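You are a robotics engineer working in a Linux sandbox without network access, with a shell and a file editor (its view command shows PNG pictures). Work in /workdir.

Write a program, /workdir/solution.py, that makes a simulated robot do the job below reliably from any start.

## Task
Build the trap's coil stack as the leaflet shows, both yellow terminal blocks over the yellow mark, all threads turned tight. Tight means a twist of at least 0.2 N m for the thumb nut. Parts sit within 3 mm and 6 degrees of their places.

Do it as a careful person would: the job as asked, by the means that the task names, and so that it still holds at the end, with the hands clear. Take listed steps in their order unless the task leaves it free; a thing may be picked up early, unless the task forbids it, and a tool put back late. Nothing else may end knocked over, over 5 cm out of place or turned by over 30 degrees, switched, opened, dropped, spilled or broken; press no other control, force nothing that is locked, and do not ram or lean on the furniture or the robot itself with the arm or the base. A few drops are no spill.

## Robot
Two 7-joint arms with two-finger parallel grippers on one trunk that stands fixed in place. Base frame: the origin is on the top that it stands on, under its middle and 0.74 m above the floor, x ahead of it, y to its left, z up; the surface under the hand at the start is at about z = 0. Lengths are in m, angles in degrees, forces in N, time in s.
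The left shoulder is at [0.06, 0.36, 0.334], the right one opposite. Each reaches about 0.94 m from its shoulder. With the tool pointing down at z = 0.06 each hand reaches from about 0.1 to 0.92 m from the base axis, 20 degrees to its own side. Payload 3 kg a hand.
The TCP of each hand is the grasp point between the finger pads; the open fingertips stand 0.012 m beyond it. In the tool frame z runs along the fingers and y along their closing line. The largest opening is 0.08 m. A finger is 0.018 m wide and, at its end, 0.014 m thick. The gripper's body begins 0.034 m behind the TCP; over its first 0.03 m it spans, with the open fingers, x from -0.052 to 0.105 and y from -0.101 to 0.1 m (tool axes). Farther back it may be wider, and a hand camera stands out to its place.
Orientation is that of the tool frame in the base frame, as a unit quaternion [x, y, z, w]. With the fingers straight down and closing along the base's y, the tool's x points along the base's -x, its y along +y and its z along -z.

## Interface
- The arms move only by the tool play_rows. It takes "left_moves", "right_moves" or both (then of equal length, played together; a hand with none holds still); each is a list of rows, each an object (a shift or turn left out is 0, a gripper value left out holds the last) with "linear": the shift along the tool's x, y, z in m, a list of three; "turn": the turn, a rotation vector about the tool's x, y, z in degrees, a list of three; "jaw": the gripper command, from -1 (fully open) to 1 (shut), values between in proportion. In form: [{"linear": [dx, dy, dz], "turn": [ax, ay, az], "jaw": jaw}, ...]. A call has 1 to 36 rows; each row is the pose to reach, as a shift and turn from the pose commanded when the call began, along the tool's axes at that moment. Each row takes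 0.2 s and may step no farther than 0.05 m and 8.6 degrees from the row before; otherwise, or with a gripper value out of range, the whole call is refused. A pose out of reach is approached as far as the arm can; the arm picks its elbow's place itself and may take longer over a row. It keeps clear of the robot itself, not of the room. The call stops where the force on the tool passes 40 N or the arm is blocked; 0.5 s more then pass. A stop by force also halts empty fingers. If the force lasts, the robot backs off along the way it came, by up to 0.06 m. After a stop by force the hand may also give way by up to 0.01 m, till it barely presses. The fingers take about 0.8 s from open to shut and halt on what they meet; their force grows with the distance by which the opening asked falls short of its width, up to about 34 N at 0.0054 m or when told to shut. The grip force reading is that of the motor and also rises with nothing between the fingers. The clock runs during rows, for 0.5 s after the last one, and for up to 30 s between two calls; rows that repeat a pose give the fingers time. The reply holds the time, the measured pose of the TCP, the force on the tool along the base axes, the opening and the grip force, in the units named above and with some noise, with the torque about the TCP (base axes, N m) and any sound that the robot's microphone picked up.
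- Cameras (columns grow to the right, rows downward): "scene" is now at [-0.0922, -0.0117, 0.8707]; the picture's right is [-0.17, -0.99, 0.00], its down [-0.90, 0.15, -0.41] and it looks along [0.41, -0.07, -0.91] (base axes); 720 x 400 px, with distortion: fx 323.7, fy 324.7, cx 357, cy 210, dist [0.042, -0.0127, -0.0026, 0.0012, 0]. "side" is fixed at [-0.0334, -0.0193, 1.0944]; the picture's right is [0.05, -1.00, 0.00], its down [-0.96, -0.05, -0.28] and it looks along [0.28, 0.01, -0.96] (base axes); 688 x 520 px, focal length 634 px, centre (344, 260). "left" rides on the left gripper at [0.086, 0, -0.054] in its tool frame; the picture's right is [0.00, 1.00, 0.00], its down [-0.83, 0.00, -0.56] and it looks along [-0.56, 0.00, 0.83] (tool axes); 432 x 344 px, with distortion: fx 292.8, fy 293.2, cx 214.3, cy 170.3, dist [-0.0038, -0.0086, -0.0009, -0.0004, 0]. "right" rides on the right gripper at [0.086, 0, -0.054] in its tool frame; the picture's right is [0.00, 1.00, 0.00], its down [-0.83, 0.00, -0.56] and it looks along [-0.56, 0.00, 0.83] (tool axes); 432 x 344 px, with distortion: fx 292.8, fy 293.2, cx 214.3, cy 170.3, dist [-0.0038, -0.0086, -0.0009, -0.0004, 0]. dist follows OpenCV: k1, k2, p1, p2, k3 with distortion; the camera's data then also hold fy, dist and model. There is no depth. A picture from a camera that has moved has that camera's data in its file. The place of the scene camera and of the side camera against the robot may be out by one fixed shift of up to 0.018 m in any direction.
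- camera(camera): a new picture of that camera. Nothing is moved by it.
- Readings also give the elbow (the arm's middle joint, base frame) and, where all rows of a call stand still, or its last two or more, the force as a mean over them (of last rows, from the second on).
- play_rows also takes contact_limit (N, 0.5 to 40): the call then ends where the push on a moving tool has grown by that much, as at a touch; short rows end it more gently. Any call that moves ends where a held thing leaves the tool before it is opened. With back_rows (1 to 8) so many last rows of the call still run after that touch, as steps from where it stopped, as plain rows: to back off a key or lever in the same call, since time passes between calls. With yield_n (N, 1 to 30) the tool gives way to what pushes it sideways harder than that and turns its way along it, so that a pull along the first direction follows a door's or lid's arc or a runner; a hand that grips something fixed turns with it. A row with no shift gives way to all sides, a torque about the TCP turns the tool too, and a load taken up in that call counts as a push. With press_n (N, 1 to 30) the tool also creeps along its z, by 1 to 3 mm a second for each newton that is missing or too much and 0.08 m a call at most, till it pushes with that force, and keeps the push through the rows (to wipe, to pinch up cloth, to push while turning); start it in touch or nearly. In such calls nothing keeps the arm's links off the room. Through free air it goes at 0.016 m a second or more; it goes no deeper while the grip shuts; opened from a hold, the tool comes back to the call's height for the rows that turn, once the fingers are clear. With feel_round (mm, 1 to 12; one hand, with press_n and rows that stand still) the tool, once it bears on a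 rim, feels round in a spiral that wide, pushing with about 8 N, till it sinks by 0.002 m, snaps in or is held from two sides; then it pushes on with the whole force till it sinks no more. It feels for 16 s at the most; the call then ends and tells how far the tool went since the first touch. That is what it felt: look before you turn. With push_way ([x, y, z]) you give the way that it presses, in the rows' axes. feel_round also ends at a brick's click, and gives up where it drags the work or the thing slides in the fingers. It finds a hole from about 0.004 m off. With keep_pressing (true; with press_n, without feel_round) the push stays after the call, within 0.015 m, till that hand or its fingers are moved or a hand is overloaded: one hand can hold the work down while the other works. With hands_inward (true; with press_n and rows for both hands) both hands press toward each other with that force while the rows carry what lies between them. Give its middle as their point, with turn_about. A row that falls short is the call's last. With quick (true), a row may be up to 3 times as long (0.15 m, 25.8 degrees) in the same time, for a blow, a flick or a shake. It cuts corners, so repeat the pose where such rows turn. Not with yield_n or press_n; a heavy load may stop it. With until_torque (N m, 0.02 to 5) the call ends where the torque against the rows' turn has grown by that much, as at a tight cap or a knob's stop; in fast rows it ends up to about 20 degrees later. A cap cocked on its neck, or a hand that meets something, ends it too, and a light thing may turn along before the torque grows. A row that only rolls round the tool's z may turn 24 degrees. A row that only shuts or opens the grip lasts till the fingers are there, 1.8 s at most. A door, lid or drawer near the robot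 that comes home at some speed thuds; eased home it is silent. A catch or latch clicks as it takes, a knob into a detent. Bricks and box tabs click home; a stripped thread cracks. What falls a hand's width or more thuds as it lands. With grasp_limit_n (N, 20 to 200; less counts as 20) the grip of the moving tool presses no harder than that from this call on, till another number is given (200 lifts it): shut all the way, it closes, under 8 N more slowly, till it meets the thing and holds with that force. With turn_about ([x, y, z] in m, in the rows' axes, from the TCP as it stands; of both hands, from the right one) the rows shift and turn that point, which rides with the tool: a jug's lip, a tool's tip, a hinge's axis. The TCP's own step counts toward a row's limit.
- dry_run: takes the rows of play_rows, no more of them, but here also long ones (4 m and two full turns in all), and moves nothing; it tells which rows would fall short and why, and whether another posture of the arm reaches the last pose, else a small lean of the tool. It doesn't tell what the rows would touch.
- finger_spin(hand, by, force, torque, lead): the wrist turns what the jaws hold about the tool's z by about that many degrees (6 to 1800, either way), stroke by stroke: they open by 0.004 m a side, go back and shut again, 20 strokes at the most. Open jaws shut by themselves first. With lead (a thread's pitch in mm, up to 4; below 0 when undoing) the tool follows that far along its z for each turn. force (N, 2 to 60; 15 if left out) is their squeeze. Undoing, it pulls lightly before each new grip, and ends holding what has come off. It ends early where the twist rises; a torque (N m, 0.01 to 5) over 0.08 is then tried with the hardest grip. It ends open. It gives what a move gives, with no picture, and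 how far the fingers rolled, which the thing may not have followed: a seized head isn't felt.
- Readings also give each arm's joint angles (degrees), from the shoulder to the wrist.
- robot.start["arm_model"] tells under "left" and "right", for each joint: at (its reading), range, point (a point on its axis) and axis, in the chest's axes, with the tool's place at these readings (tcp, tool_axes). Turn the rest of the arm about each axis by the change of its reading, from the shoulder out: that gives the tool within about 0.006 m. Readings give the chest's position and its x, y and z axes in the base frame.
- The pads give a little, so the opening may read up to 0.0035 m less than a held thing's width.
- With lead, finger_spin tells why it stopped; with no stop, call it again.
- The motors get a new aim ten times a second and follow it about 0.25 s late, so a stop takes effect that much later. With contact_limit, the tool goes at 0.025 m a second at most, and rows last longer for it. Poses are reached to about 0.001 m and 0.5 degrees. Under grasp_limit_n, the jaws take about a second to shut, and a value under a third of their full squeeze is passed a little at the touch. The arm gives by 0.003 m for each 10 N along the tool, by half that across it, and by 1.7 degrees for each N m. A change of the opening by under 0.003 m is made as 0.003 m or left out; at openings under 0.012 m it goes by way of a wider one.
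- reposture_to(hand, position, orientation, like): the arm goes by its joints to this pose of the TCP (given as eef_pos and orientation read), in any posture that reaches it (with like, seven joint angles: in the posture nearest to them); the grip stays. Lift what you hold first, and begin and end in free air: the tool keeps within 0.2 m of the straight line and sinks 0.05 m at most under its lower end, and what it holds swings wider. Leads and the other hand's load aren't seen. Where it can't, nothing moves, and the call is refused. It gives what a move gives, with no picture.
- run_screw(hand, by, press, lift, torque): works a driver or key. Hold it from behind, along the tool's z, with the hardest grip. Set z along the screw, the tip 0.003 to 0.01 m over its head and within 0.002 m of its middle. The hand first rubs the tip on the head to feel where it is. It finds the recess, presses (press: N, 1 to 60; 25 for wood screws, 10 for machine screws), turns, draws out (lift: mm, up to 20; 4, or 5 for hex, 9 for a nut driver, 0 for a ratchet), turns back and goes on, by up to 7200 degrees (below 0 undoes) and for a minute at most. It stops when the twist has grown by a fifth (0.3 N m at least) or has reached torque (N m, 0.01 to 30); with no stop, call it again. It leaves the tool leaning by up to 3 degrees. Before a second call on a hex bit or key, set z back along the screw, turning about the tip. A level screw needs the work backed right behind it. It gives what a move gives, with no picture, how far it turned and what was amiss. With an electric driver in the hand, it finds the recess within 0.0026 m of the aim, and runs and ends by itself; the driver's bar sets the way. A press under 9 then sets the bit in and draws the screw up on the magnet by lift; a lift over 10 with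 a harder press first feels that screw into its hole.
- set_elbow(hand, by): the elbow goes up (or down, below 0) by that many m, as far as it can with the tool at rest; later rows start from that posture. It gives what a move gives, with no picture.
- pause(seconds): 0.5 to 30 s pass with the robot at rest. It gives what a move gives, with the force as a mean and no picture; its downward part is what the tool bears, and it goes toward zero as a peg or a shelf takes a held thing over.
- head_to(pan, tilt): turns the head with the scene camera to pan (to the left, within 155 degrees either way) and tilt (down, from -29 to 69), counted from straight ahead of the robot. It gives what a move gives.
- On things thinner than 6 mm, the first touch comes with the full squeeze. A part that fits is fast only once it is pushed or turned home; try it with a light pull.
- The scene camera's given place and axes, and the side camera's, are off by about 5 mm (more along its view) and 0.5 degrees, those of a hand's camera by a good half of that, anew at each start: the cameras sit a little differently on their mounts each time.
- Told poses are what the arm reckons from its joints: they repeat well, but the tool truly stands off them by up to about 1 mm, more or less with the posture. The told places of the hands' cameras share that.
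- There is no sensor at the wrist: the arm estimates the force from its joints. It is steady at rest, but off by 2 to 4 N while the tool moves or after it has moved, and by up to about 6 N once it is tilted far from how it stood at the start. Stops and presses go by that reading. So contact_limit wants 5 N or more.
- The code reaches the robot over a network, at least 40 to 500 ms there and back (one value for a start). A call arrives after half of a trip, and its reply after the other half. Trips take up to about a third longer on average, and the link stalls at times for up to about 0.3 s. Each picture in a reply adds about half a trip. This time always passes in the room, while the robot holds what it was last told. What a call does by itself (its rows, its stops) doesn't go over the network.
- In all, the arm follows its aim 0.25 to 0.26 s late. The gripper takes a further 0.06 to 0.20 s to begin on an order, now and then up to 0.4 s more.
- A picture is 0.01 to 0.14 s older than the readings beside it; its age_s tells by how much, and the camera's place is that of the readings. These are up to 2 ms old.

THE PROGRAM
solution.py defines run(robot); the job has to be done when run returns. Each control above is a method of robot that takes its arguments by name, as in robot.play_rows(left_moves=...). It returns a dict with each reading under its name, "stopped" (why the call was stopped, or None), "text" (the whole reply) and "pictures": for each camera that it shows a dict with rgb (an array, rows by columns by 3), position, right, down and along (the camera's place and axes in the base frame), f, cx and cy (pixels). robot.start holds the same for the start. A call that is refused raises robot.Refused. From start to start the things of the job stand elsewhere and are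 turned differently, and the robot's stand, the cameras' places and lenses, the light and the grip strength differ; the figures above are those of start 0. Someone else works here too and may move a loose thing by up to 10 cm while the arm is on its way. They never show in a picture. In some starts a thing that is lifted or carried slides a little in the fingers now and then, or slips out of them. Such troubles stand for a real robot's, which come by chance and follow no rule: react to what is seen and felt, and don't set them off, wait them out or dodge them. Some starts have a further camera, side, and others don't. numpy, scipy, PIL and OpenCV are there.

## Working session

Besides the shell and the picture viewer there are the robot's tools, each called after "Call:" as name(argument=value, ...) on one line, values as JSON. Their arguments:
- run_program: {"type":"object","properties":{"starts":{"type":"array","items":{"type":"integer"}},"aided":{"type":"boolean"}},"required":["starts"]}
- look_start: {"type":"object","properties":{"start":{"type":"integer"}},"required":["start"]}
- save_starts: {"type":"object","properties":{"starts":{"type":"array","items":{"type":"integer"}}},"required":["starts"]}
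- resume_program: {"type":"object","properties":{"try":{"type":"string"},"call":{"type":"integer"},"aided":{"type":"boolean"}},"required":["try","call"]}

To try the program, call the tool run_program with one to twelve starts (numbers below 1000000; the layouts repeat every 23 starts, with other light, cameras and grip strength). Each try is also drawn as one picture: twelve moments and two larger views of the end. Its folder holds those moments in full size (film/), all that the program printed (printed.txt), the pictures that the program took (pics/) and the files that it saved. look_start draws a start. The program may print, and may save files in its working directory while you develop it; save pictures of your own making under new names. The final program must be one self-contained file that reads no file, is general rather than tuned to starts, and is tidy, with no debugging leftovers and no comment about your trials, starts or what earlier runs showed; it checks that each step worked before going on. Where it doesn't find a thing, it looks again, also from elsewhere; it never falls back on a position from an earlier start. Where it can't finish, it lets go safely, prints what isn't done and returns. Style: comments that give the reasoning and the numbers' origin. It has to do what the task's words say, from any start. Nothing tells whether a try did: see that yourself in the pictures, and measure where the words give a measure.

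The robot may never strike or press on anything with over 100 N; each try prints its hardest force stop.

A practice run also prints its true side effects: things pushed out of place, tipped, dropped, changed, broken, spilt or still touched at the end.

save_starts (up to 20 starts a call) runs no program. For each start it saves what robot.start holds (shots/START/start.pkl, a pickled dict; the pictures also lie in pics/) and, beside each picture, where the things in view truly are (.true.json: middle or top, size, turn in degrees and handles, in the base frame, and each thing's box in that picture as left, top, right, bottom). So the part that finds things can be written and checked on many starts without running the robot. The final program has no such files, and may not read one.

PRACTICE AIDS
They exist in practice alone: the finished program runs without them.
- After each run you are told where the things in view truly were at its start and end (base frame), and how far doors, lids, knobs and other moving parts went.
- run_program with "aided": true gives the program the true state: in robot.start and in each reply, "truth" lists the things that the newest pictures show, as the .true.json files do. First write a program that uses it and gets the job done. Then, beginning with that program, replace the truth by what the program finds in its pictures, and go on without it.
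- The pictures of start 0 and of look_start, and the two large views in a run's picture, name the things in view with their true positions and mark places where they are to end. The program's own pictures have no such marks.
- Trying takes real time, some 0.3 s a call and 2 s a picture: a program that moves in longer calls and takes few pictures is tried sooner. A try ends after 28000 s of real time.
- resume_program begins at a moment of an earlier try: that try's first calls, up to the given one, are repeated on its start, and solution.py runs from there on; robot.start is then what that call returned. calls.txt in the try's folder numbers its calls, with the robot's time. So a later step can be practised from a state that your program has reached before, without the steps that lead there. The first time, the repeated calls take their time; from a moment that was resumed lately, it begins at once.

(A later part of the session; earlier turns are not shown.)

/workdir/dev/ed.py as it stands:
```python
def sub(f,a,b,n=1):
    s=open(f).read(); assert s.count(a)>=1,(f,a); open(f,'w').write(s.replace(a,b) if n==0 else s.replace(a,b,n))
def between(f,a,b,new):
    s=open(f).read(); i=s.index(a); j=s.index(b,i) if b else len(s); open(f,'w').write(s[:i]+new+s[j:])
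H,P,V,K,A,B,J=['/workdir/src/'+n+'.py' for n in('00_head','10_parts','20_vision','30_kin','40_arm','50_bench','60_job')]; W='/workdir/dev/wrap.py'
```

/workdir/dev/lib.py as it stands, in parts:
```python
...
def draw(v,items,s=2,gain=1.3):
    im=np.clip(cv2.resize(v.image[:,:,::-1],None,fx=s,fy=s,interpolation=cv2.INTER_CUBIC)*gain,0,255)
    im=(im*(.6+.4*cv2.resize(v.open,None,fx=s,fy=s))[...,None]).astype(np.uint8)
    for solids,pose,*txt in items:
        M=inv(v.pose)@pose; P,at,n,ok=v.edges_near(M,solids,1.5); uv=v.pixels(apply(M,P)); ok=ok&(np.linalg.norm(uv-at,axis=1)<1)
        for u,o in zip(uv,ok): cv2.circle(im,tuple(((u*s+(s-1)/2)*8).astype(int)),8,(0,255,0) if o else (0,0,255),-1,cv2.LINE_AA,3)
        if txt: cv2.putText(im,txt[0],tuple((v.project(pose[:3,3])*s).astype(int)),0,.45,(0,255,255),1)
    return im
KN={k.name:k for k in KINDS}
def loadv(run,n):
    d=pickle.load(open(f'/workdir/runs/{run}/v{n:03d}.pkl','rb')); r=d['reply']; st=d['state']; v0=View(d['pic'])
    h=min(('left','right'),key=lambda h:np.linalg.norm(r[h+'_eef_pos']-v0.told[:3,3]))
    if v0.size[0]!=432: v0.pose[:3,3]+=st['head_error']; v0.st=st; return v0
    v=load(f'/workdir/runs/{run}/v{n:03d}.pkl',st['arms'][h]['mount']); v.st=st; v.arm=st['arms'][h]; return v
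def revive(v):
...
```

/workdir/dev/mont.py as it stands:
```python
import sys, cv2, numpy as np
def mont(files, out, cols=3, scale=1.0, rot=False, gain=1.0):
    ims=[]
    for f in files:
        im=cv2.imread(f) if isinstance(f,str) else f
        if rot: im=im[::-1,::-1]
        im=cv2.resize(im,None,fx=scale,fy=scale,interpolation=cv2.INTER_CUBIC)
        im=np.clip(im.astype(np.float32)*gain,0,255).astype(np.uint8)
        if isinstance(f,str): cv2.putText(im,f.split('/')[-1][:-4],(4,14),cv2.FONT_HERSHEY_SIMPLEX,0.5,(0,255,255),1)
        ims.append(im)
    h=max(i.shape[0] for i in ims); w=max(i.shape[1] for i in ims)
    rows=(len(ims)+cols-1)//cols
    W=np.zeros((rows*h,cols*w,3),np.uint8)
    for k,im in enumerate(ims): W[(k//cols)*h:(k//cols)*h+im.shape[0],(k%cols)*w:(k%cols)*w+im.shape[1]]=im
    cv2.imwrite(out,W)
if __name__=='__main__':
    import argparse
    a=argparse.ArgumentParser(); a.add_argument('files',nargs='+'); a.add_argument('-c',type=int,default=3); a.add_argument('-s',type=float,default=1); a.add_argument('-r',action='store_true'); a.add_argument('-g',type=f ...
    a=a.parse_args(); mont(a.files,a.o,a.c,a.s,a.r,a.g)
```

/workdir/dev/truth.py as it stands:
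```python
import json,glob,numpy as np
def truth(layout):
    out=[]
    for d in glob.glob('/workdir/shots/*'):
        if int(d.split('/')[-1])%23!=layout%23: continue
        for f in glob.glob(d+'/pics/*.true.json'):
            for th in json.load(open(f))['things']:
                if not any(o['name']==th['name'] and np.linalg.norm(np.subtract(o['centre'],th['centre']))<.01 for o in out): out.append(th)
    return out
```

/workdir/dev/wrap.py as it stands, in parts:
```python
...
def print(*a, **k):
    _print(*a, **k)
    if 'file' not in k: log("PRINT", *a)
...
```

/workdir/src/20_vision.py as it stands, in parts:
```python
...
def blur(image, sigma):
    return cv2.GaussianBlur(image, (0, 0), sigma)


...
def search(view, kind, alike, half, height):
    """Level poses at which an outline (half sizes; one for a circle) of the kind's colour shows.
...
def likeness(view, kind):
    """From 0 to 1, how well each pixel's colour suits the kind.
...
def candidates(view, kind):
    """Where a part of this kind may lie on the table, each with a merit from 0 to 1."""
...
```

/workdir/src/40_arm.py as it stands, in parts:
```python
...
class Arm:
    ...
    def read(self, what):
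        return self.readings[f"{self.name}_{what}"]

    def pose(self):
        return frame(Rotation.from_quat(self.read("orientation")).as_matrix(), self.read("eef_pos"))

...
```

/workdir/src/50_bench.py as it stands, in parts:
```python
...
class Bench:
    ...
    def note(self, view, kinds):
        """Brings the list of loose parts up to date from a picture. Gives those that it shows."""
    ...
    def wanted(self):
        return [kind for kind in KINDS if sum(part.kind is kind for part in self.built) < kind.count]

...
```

```bash
cd /workdir && cat src/60_job.py
```

```text
# ---------------------------------------------------------------- building

LIFT = 0.07  # the hand looks at a part from this far over its grip, and lifts it that far
HOVER = ROD_TOP * MM + 0.02  # the height of a part's underside for the last look at the rods
# The hand stands upright if it can; leaning, it gets at parts beside the robot's own columns.
# Below 0 it leans toward its camera, which soon meets the table.
TILTS = (0, 15, -15, -23, 30, -30, 45, -45, 55)

Pick = collections.namedtuple("Pick", "cost arm thing tilt grasp held joints")
Entry = collections.namedtuple("Entry", "cost joints place drop")


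def grasps(thing, tilt):
    """The ways to take a part with a hand that leans by tilt: the tool's pose, and the part in it."""
    kind, lean = thing.kind, math.radians(abs(tilt))
    if not thing.lying():
        ways = [(thing, 0.0, hand_turn, kind.tips) for hand_turn in kind.hand_turns]
    elif abs(tilt) == 45:  # by either end, leaning so that the hand leans as much once that end is up
        ways = [(Thing(kind, thing.middle() @ turn("x", end) @ shift(z=-kind.half[2])), 0.006, 180 * (tilt < 0), 1.5 * MM)
                for end in (0, 180)]
    else:
        ways = []
    for part, along, hand_turn, tips in ways:
        # The pads are 17 mm long and 18 mm wide, with their middle 3.5 mm beyond the TCP.
        pads = shift(along, 0, tips + 0.0085 * math.cos(lean) + 0.009 * math.sin(lean))
        grasp = part.footing() @ pads @ turn("z", hand_turn) @ DOWN @ turn("y", tilt) @ shift(z=-0.0035)
        yield grasp, Thing(kind, inv(grasp) @ part.pose)


class Job(Bench):
    """Takes the parts and puts them in their places."""

    def choose_pick(self, things, place, tilts=TILTS):
        """The best way to take one of these parts; if a place is given, with the way on to there."""
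        best = None
        for tilt in tilts:
            if best and best.cost < 2.5 + abs(tilt) / 15:  # good enough that more lean cannot pay
                break
            picks = []
            for arm, thing in itertools.product(self.arms, things):
                space = self.space(arm, thing.kind.opening, without=thing)
                for grasp, held in grasps(thing, tilt):
                    found = space.reach(raised(grasp, LIFT), grasp, arm.joints())
                    if found:
                        cost = found[0] + abs(tilt) / 15 + 0.5 * (arm is not self.active) - thing.merit
                        picks.append(Pick(cost, arm, thing, tilt, grasp, held, found[1]))
            entries = {}
            for pick in sorted(picks, key=lambda each: each.cost):
                if place is not None:
                    # A round part sits alike in all of an arm's grips, so one entry tells for all.
                    key = id(pick) if pick.held.kind.period else (pick.arm, pick.thing.lying())
                    if key not in entries:
                        entries[key] = self.choose_entry(pick.arm, pick.held, place)
                    if entries[key] is None:
                        continue
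                    pick = pick._replace(cost=pick.cost + entries[key].cost / 2)
                if best is None or pick.cost < best.cost:
                    best = pick
        return best

    def choose_entry(self, arm, held, place):
        """The best way to bring a held part down to its place, or None.

        A sleeve is let go a little early, before the rod's tip meets the palm. A nut has to sit
        on the hand's axis to be spun."""
        kind = held.kind
        if kind is NUT and slant(DOWN @ held.pose) > 3:
            return None
        space = self.space(arm, kind.opening, held)
        for drop in (0.006, 0.01, 0.016, 0.024, 0.034) if kind is SLEEVE else (0.0,):
            entries = []
            for angle in range(0, 360, kind.period or 15):
                seat = arm.base @ place @ turn("z", angle) @ inv(held.pose)
                found = space.reach(raised(seat, HOVER - place[2, 3]), raised(seat, drop), arm.joints())
                if found:
                    entries.append(Entry(*found, place @ turn("z", angle), drop))
            if entries:
                return min(entries, key=lambda entry: entry.cost)
        return None

    def take(self, pick):
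        """Goes over the part, looks again since it may have been moved, grips it and lifts it."""
        arm, kind = pick.arm, pick.thing.kind
        if abs(arm.opening - kind.opening) > 2 * MM:
            arm.set_jaws(kind.opening)
        self.travel(arm, pick.joints)
        seen = [thing for thing in self.note(arm.view(), self.wanted()) if thing.kind is kind]
        options = [(thing, *way) for thing in seen for way in grasps(thing, pick.tilt)]
        thing, grasp, held = min(options, key=lambda each: size_of(offset(pick.grasp, each[1])), default=[None] * 3)
        if thing is None or size_of(offset(pick.grasp, grasp)) > 0.03:
            self.loose = [each for each in self.loose if each is not pick.thing]
            raise Trouble(f"the {kind.name} is not where it was")
        arm.barred.append(raised(pick.grasp, LIFT))  # not to be tried again if the way down fails
        if not self.allows(arm, [raised(grasp, LIFT / 2), grasp], without=thing):
            raise Trouble(f"the {kind.name} needs another grip")
        arm.slide(raised(grasp, LIFT / 2))
        if arm.feel(grasp) and arm.feel(grasp):
            raise Trouble(f"the fingers met something over the {kind.name}")
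        arm.barred.pop()
        arm.set_jaws(0, grasp_limit_n=20 if kind is CELL else 200)  # glass gets the gentlest grip
        if not arm.grips(kind):
            raise Trouble(f"the jaws shut to {arm.read('finger_gap') / MM:.0f} mm, which is not a {kind.name}")
        arm.held = held
        self.loose.remove(thing)
        arm.view()
        if arm.slide(raised(grasp, LIFT)):
            raise Trouble(f"the {kind.name} caught on something")

    def allows(self, arm, poses, opening=None, without=None):
        """Whether the arm can go straight from pose to pose."""
        path = arm.joints()[None]
        for pose in poses:
            path = np.vstack([path, arm.linkage.follow(path[-1], pose)])
        return self.space(arm, opening, without=without).allows(path)

    def check_grip(self, arm, view):
        """Measures how the part sits in the fingers. It can slide and turn only between the pads.

        It may have slid farther than a fit reaches, so the fit starts from several places."""
        tool, held = arm.pose(), arm.held
        grooved = not held.kind.period and slant(DOWN @ held.pose) < 5  # the pads' grooves centre it
        spread = spreads(0.15, 0.3, 2, 0.3, 0.3, 0) if grooved else spreads(2, 0.3, 1, 0.3, 1.5, 0.7)
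        pose, share = refine(view, held.kind.solids, tool @ held.pose, spread, 2.5 * MM, tool)
        if share < 0.6:
            starts = [shift(x * MM, 0, z * MM) @ turn("y", pitch) @ held.pose
                      for x, z, pitch in itertools.product((0, -4, 4, -9, 9), (0, -4, 4), (0, -7, 7))]
            other = max((refine(view, held.kind.solids, tool @ start, spread, 2.5 * MM, tool) for start in starts),
                        key=lambda each: each[1])
            if other[1] > share + 0.1:
                pose, share = other
        if share < 0.45:
            raise Trouble(f"the {held.kind.name} cannot be made out in the fingers")
        held.pose = inv(tool) @ pose
        view.cover(apply(pose, held.kind.corners))

    def check_base(self, arm, view):
        """The base's pose as seen from here, since the arm's own error changes with its posture."""
        pose, share = refine(view, BASE.solids + self.screens(), arm.base, spreads(1.5, 1.5, 0.5, 0, 0, 0.3), 3.5 * MM)
        return pose if share > 0.5 else arm.base

    def put(self, arm, entry):
        """Brings the held part over the rods, aims it by sight and lowers it by feel."""
        kind = arm.held.kind
        self.travel(arm, entry.joints)
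        over = HOVER - entry.place[2, 3]
        for _ in range(3):
            view = arm.view()
            self.check_grip(arm, view)
            seat = self.check_base(arm, view) @ entry.place @ inv(arm.held.pose)
            if not self.allows(arm, [raised(seat, over - 0.015), raised(seat, entry.drop)], kind.opening):
                raise Trouble(f"the {kind.name} cannot go on as it is held")
            if self.lower(arm, seat, entry):
                break
            print(f"The {kind.name} did not go on; aiming anew.")
            arm.slide(raised(arm.aim, seat[2, 3] + over - arm.aim[2, 3]))
        else:
            raise Trouble(f"the {kind.name} does not go on")
        arm.held = None
        if kind is NUT:
            self.tighten(arm)
        arm.set_jaws(kind.opening)
        arm.slide(raised(arm.aim, seat[2, 3] + over - arm.aim[2, 3]))

    def lower(self, arm, seat, entry):
        """Lowers the held part over the rods' tips, or into the pocket, and on to its seat."""
        kind = arm.held.kind
        end = 0.006 if kind is NUT else entry.drop  # a nut's thread takes 6 mm over its seat

        def height():
            return arm.pose()[2, 3] - seat[2, 3]

        def down_to(level, newtons):  # a stop leaves the hand where the rods have drawn it
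            return arm.feel(raised(arm.aim, seat[2, 3] + level - arm.aim[2, 3]), newtons)

        if kind is CELL:
            self.tuck(arm, seat)
        else:
            tips = ROD_TOP * MM - entry.place[2, 3]
            arm.slide(raised(seat, tips + 0.005))
            # The rods' tips taper over 3.5 mm; a part that stops on them twice is not over its holes.
            if all(down_to(tips - 0.007, 7) and height() > tips - 0.004 for _ in range(2)):
                if not arm.feel_for_hole():
                    return False
        for _ in range(5):  # rubbing can stop it on the way
            before = height()
            if not down_to(end - 1 * MM, 7 if kind in (CELL, NUT) else 12) or height() > before - 0.3 * MM:
                break
        return height() < end + 2.5 * MM

    def tuck(self, arm, seat):
        """Starts the cell into its pocket, which is only 2 mm longer than it.

        One end goes in first, well short of its wall, and is drawn up to that wall. The other
        end is then sure to clear its own wall."""
        cell, held = seat @ arm.held.pose, arm.held.pose
        far = -np.sign(held[0, 0])  # the end away from the camera, so that the camera rises
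        corner = shift(far * 0.035)

        def tool(along, height, lean):
            return cell @ shift(far * along, 0, height) @ corner @ turn("y", far * lean) @ inv(held @ corner)

        arm.slide(tool(-3 * MM, 0.015, 6))
        if arm.feel(tool(-3 * MM, 0.006, 6)) and arm.aim[2, 3] > tool(-3 * MM, 0.008, 6)[2, 3]:
            return
        arm.slide(tool(4 * MM, 0.006, 6), 0.001, contact_limit=6)
        along = far * (inv(cell @ corner) @ arm.pose() @ held @ corner)[0, 3]
        arm.feel(tool(along - 0.5 * MM, 0.005, 0))

    def tighten(self, arm):
        """Spins a nut down its M6 thread (1 mm a turn) until it takes half again the 0.2 N m asked for."""
        for _ in range(6):
            stopped = arm.call("finger_spin", hand=arm.name, by=1800, force=15, torque=0.3, lead=1.0)["stopped"]
            arm.aim = arm.pose()
            if stopped:
                break
        if "torque" not in (stopped or ""):
            raise Trouble(f"a nut did not come tight: {stopped or 'it kept turning'}")

    def sits(self, arm, view, part):
        """Whether the picture shows the part in its place."""
        place = self.check_base(arm, view) @ part.pose
        pose, share = refine(view, part.kind.solids, place, spreads(0.7, 0.7, 2, 0.5, 0.5, 0.5), 3 * MM)
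        error = offset(place, pose)
        return share > 0.45 and np.linalg.norm(error[:3]) < 3.5 * MM and np.linalg.norm(error[3:]) < math.radians(4)

    def verify(self, arm, part):
        """Checks by sight that a part is in its place, from up to three sides."""
        if self.sits(arm, arm.view(), part):
            return True
        for choice in (1, 2):
            look = self.look_at(apply(self.base, part.pose[:3, 3]), 0.19, choice)
            if look and self.sits(*look, part):
                return True
        return False

    def set_down(self, arm, place):
        """Puts the held part on a free spot from which an upright hand can take it afresh."""
        held, kind = arm.held, arm.held.kind
        space = self.space(arm, kind.opening, held)
        spots = np.array(list(itertools.product(np.arange(0.24, 0.62, 0.04), np.arange(-0.52, 0.53, 0.04), [0.01])))
        room = distances(spots, space.blocks + space.own + space.other) - kind.radius
        cost = np.linalg.norm(spots - arm.aim[:3, 3], axis=1) - 6 * np.minimum(room, 0.07)
        usable = (room > 0.02) & (apply(inv(self.leaflet), spots)[:, 1] < 0) & self.on_mat(spots)
        for x, y, _ in spots[usable][cost[usable].argsort()]:
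            options = []
            for yaw in range(0, 360, 30):
                seat = level(x, y, 0, yaw) @ inv(held.pose)
                found = space.reach(raised(seat, LIFT), seat, arm.joints())
                if found:
                    options.append((*found, seat))
            if not options:
                continue
            _, joints, seat = min(options, key=lambda each: each[0])
            thing = Thing(kind, seat @ held.pose)
            if place is None or self.choose_pick([thing], place, tilts=[0]):
                break
        else:
            raise Trouble(f"there is no room to set the {kind.name} down")
        self.travel(arm, joints)
        for _ in range(3):  # until the table bears it
            if not arm.feel(raised(seat, -2 * MM)) or arm.aim[2, 3] < seat[2, 3] + 3 * MM:
                break
        arm.held = None
        arm.set_jaws(kind.opening)
        arm.slide(raised(seat, LIFT))
        self.loose.append(thing)

    def rise(self, arm):
        """Goes straight up out of the parts, or off the rods."""
        if arm.held is None and arm.read("finger_force") > 8:
            arm.set_jaws(min(0.08, arm.read("finger_gap") + 0.015))
        near_rods = apart(arm.aim, self.base) < 0.17
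        short = (HOVER + 0.03 if near_rods else 0.085) - arm.aim[2, 3]
        if short > 5 * MM:
            arm.slide(raised(arm.aim, short))

    def attempt(self, kind, place):
        """One go at a step. Gives whether the part is then in its place."""
        if not any(thing.kind is kind for thing in self.loose):
            self.search_for(kind, self.last_seen)
        things = [thing for thing in self.loose if thing.kind is kind]
        pick = self.choose_pick(things, place) or self.choose_pick(things, None)
        if pick is None:
            self.loose = [thing for thing in self.loose if thing.kind is not kind]
            raise Trouble(f"neither arm can reach the {kind.name}")
        self.last_seen = pick.thing.pose[:3, 3]
        self.take(pick)
        entry = self.choose_entry(pick.arm, pick.arm.held, place)
        if entry is None:
            self.set_down(pick.arm, place)
            return False
        self.put(pick.arm, entry)
        if not self.verify(pick.arm, Thing(kind, entry.place)):
            self.last_seen = self.base[:3, 3]
            raise Trouble(f"the {kind.name} does not show in its place")
        return True

    def recover(self, kind, place):
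        """Frees the hand after some trouble. Gives whether the part has ended in its place after all."""
        arm = self.active
        if arm is None:
            return False
        lost, arm.lost_at = arm.lost_at, None
        self.rise(arm)
        if arm.held:
            self.set_down(arm, place)
        elif lost is not None:
            self.last_seen = lost[:3, 3]
            if apart(lost, self.base @ place) < 0.05 and kind is not NUT and self.verify(arm, Thing(kind, place)):
                return True
            self.look_for_parts(self.last_seen)
        return False

    def do_step(self, kind, place):
        self.last_seen, troubled = None, False
        for arm in self.arms:
            arm.barred.clear()
        for _ in range(24):
            try:
                if self.recover(kind, place) if troubled else self.attempt(kind, place):
                    self.built.append(Thing(kind, place))
                    return
                troubled = False
            except Trouble as trouble:
                print(f"Trying again: {trouble}.")
                troubled = True
        raise Trouble(f"the {kind.name} could not be put on")

    def stand_down(self):
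        """Leaves nothing in the hands, and takes them out of the way."""
        for _ in range(3):
            try:
                if self.active and self.base is not None:
                    self.rise(self.active)
                    if self.active.held:
                        self.set_down(self.active, None)
                return self.park()
            except Trouble as trouble:
                print(f"While standing down: {trouble}.")


def run(robot):
    job = Job(robot)
    try:
        job.survey()
        for kind, place in STEPS:
            job.do_step(kind, place)
    except Trouble as trouble:
        print(f"Giving up: {trouble}.")
    job.stand_down()
    missing = [kind.name for kind, _ in STEPS[len(job.built):]]
    print(f"Not put on: {', '.join(missing)}." if missing else "The stack is built and its four nuts are tight.")
```

```bash
cd /workdir && cat > dev/t_miss.py <<'EOF'
from lib import *
cases=[('013_start0',53,'glass cell'),('013_start4',316,'thumb nut'),('013_start8',180,'spacer sleeve'),('013_start16',191,'spacer sleeve'),('013_start19',192,'spacer sleeve')]
ims=[]
for run,n,kn in cases:
    v=loadv(run,n); j=revive(v); kind=KN[kn]
    old=[t for t in j.loose if t.kind is kind]
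    seen=j.note(v,j.wanted())
    al=likeness(v,kind)
    print(run,n,kn,'camz',v.pose[2,3],'seen',[(t.kind.name,round(t.merit,2)) for t in seen])
    for rest,half,h in kind.rests: print('  search',[p[:2,3] for p in search(v,kind,al,half,h)])
    print('  cands',[(round(m,2),t.pose[:2,3]) for m,t in candidates(v,kind)], 'old',[t.pose[:2,3] for t in old])
    g=lambda a:cv2.cvtColor((np.clip(a,0,1)*255).astype(np.uint8),cv2.COLOR_GRAY2BGR)
    ims+= [draw(v,[],1),g(v.mat),g(v.strange),g(al)]
cv2.imwrite('/tmp/m.png',np.vstack([np.hstack(ims[i:i+4]) for i in range(0,len(ims),4)]))
EOF
cd dev && python t_miss.py
```

```text
013_start0 53 glass cell camz 0.15177459559249679 seen []
  search [array([0.327, 0.371]), array([0.15 , 0.338]), array([0.316, 0.57 ])]
  cands [(np.float64(0.15), array([0.328, 0.371])), (np.float64(0.03), array([0.151, 0.338])), (np.float64(0.04), array([0.316, 0.569]))] old [array([0.327, 0.368])]
013_start4 316 thumb nut camz 0.14795368396934433 seen []
  search [array([ 0.233, -0.483]), array([ 0.239, -0.484]), array([ 0.066, -0.444]), array([ 0.076, -0.446]), array([ 0.24 , -0.524])]
  cands [(np.float64(0.08), array([ 0.233, -0.482])), (np.float64(0.09), array([ 0.238, -0.484])), (np.float64(0.01), array([ 0.066, -0.442])), (np.float64(0.02), array([ 0.075, -0.447])), (np.float32(0.0), array([ 0.24 , -0.524]))] old [array([ 0.234, -0.482])]
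013_start8 180 spacer sleeve camz 0.1533350658482055 seen []
  search [array([0.288, 0.3  ]), array([0.1  , 0.273]), array([0.149, 0.306]), array([0.3 , 0.29]), array([0.113, 0.268]), array([0.136, 0.294])]
  search [array([0.079, 0.277]), array([0.112, 0.311]), array([0.285, 0.303]), array([0.297, 0.295]), array([0.096, 0.296]), array([0.287, 0.294])]
  cands [(np.float64(0.12), array([0.289, 0.3  ])), (np.float64(0.08), array([0.1  , 0.273])), (np.float32(0.0), array([0.149, 0.305])), (np.float64(0.07), array([0.299, 0.291])), (np.float64(0.06), array([0.113, 0.269])), (np.float32(0.0), array([0.137, 0.294])), (np.float64(0.06), array([0.068, 0.267])), (np.float64(0.08), array([0.102, 0.302])), (np.float64(0.08), array([0.297, 0.293])), (np.float64(0.03), array([0.309, 0.287])), (np.float64(0.05), array([0.084, 0.287])), (np.float64(0.02), array([0.276, 0.284]))] old [array([0.289, 0.299])]
013_start16 191 spacer sleeve camz 0.15229390423748113 seen []
  search [array([ 0.206, -0.006]), array([ 0.222, -0.006]), array([ 0.037, -0.037]), array([ 0.065, -0.034]), array([ 0.083, -0.003]), array([ 0.236, -0.016])]
  search [array([ 0.201, -0.006]), array([ 0.028, -0.038]), array([ 0.216, -0.006]), array([ 0.037, -0.038]), array([ 0.016, -0.04 ]), array([0.05 , 0.013])]
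  cands [(np.float64(0.14), array([ 0.206, -0.007])), (np.float64(0.07), array([ 0.221, -0.005])), (np.float64(0.01), array([ 0.037, -0.036])), (np.float32(0.0), array([ 0.068, -0.034])), (np.float64(0.01), array([ 0.085, -0.002])), (np.float32(0.0), array([ 0.236, -0.016])), (np.float64(0.1), array([ 0.19 , -0.007])), (np.float64(0.0), array([ 0.013, -0.039])), (np.float64(0.04), array([ 0.202, -0.007])), (np.float64(0.0), array([ 0.023, -0.039])), (np.float64(0.01), array([ 0.   , -0.042])), (np.float32(0.0), array([ 0.052, -0.001]))] old [array([ 0.207, -0.007])]
013_start19 192 spacer sleeve camz 0.15840944866581771 seen []
  search [array([0.289, 0.307]), array([0.097, 0.272]), array([0.304, 0.3  ]), array([0.11 , 0.271]), array([0.158, 0.355]), array([0.136, 0.389])]
  search [array([0.126, 0.375]), array([0.106, 0.404]), array([0.284, 0.31 ]), array([0.12 , 0.387]), array([0.298, 0.306]), array([0.098, 0.402])]
  cands [(np.float64(0.15), array([0.289, 0.307])), (np.float64(0.06), array([0.097, 0.272])), (np.float64(0.06), array([0.303, 0.301])), (np.float64(0.1), array([0.109, 0.272])), (np.float32(0.0), array([0.158, 0.357])), (np.float32(0.0), array([0.136, 0.389])), (np.float64(0.08), array([0.13 , 0.362])), (np.float64(0.09), array([0.12 , 0.396])), (np.float64(0.05), array([0.296, 0.303])), (np.float64(0.06), array([0.128, 0.375])), (np.float64(0.04), array([0.312, 0.301])), (np.float64(0.11), array([0.091, 0.391]))] old [array([0.29 , 0.306]), array([0.07 , 0.272])]
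```

View /tmp/m.png

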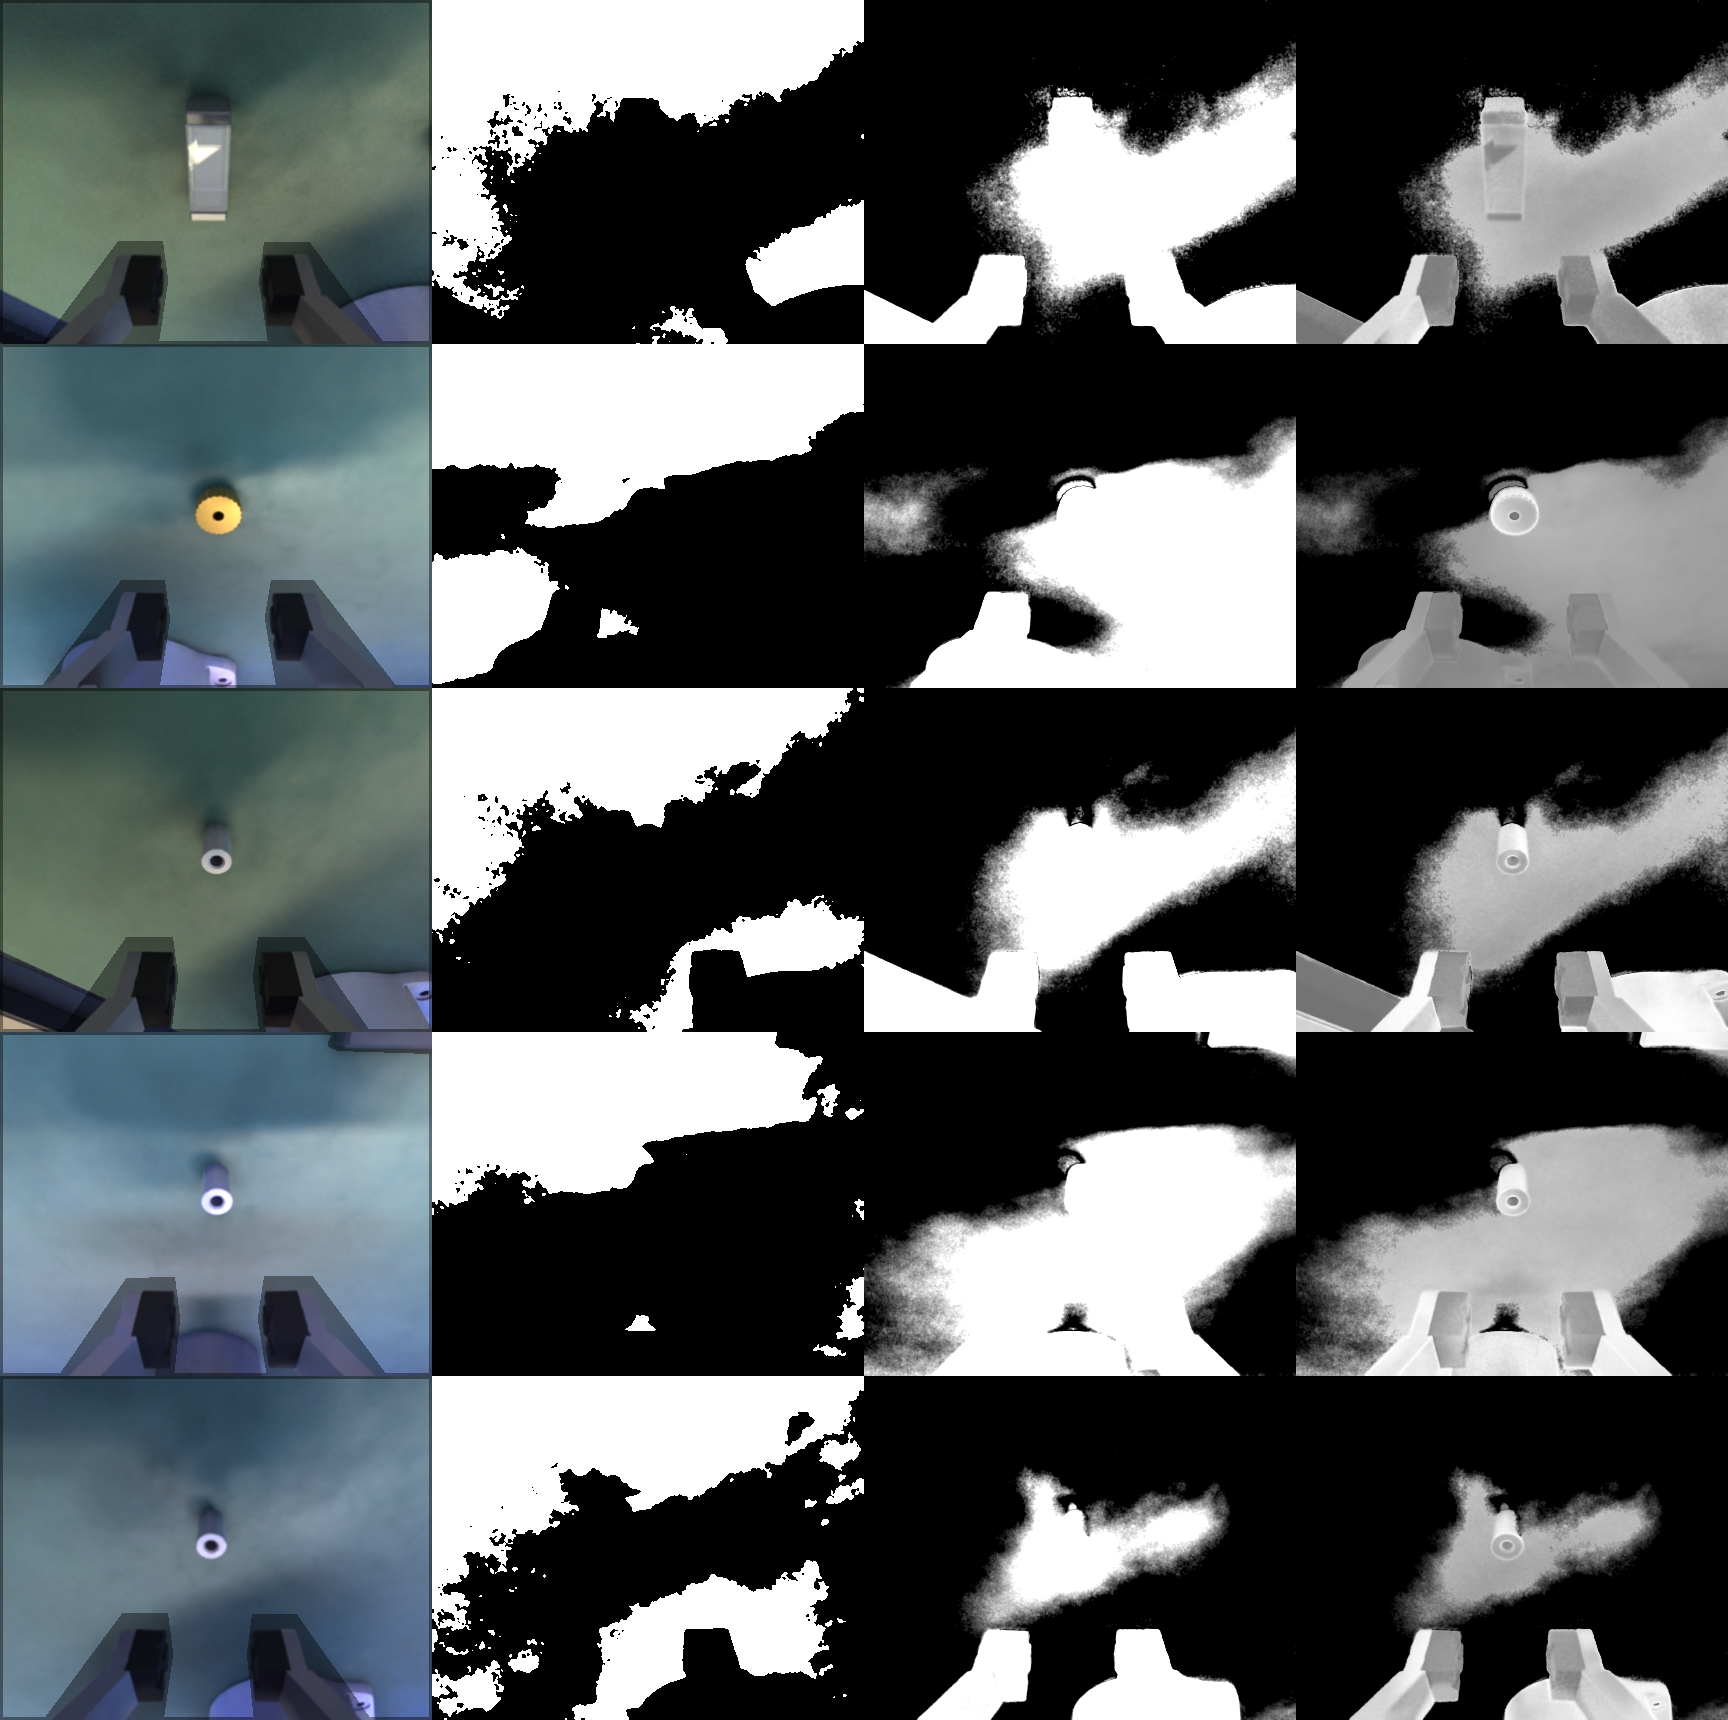

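```bash
cd /workdir && cat > /tmp/e.py <<'EOF'
exec(open('/workdir/dev/ed.py').read())
between(V,'''        """1 on the mat: the greenest''','''    @functools.cached_property
    def tints''','''        """1 on the mat: the greenest of what shows, and all that joins on to it without an edge.

        Glare and shadow change the mat's colour as much as a part does, but softly."""
        red, blue, _ = np.moveaxis(blur(self.colour, 1.0), 2, 0)
        purple = np.where(np.abs(blue) < 0.55, red + 0.25 * blue, 1)
        green = purple < np.percentile(purple[self.open > 0], 5) + 0.15
        rough = np.linalg.norm(blur(self.logs, 1.2) - blur(self.logs, 2.5), axis=2)
        smooth = ((rough < 0.008 + 2.5 * np.median(rough)) * self.open).astype(np.uint8)
        _, patches = cv2.connectedComponents(cv2.morphologyEx(cv2.erode(smooth, np.ones((3, 3))), cv2.MORPH_OPEN, np.ones((7, 7))))
        greenness = np.bincount(patches.ravel(), green.ravel()) / np.bincount(patches.ravel())
        return (green | ((greenness > 0.1)[patches] & (patches > 0))).astype(np.float32)

''')
EOF
python /tmp/e.py; cd dev && python t_miss.py | grep -v -e search -e cands
```

```text
013_start0 53 glass cell camz 0.15177459559249679 seen [('glass cell', np.float64(0.6))]
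013_start4 316 thumb nut camz 0.14795368396934433 seen [('thumb nut', np.float64(0.52))]
013_start8 180 spacer sleeve camz 0.1533350658482055 seen [('spacer sleeve', np.float64(0.61))]
013_start16 191 spacer sleeve camz 0.15229390423748113 seen [('spacer sleeve', np.float64(0.55))]
013_start19 192 spacer sleeve camz 0.15840944866581771 seen [('spacer sleeve', np.float64(0.54))]
```

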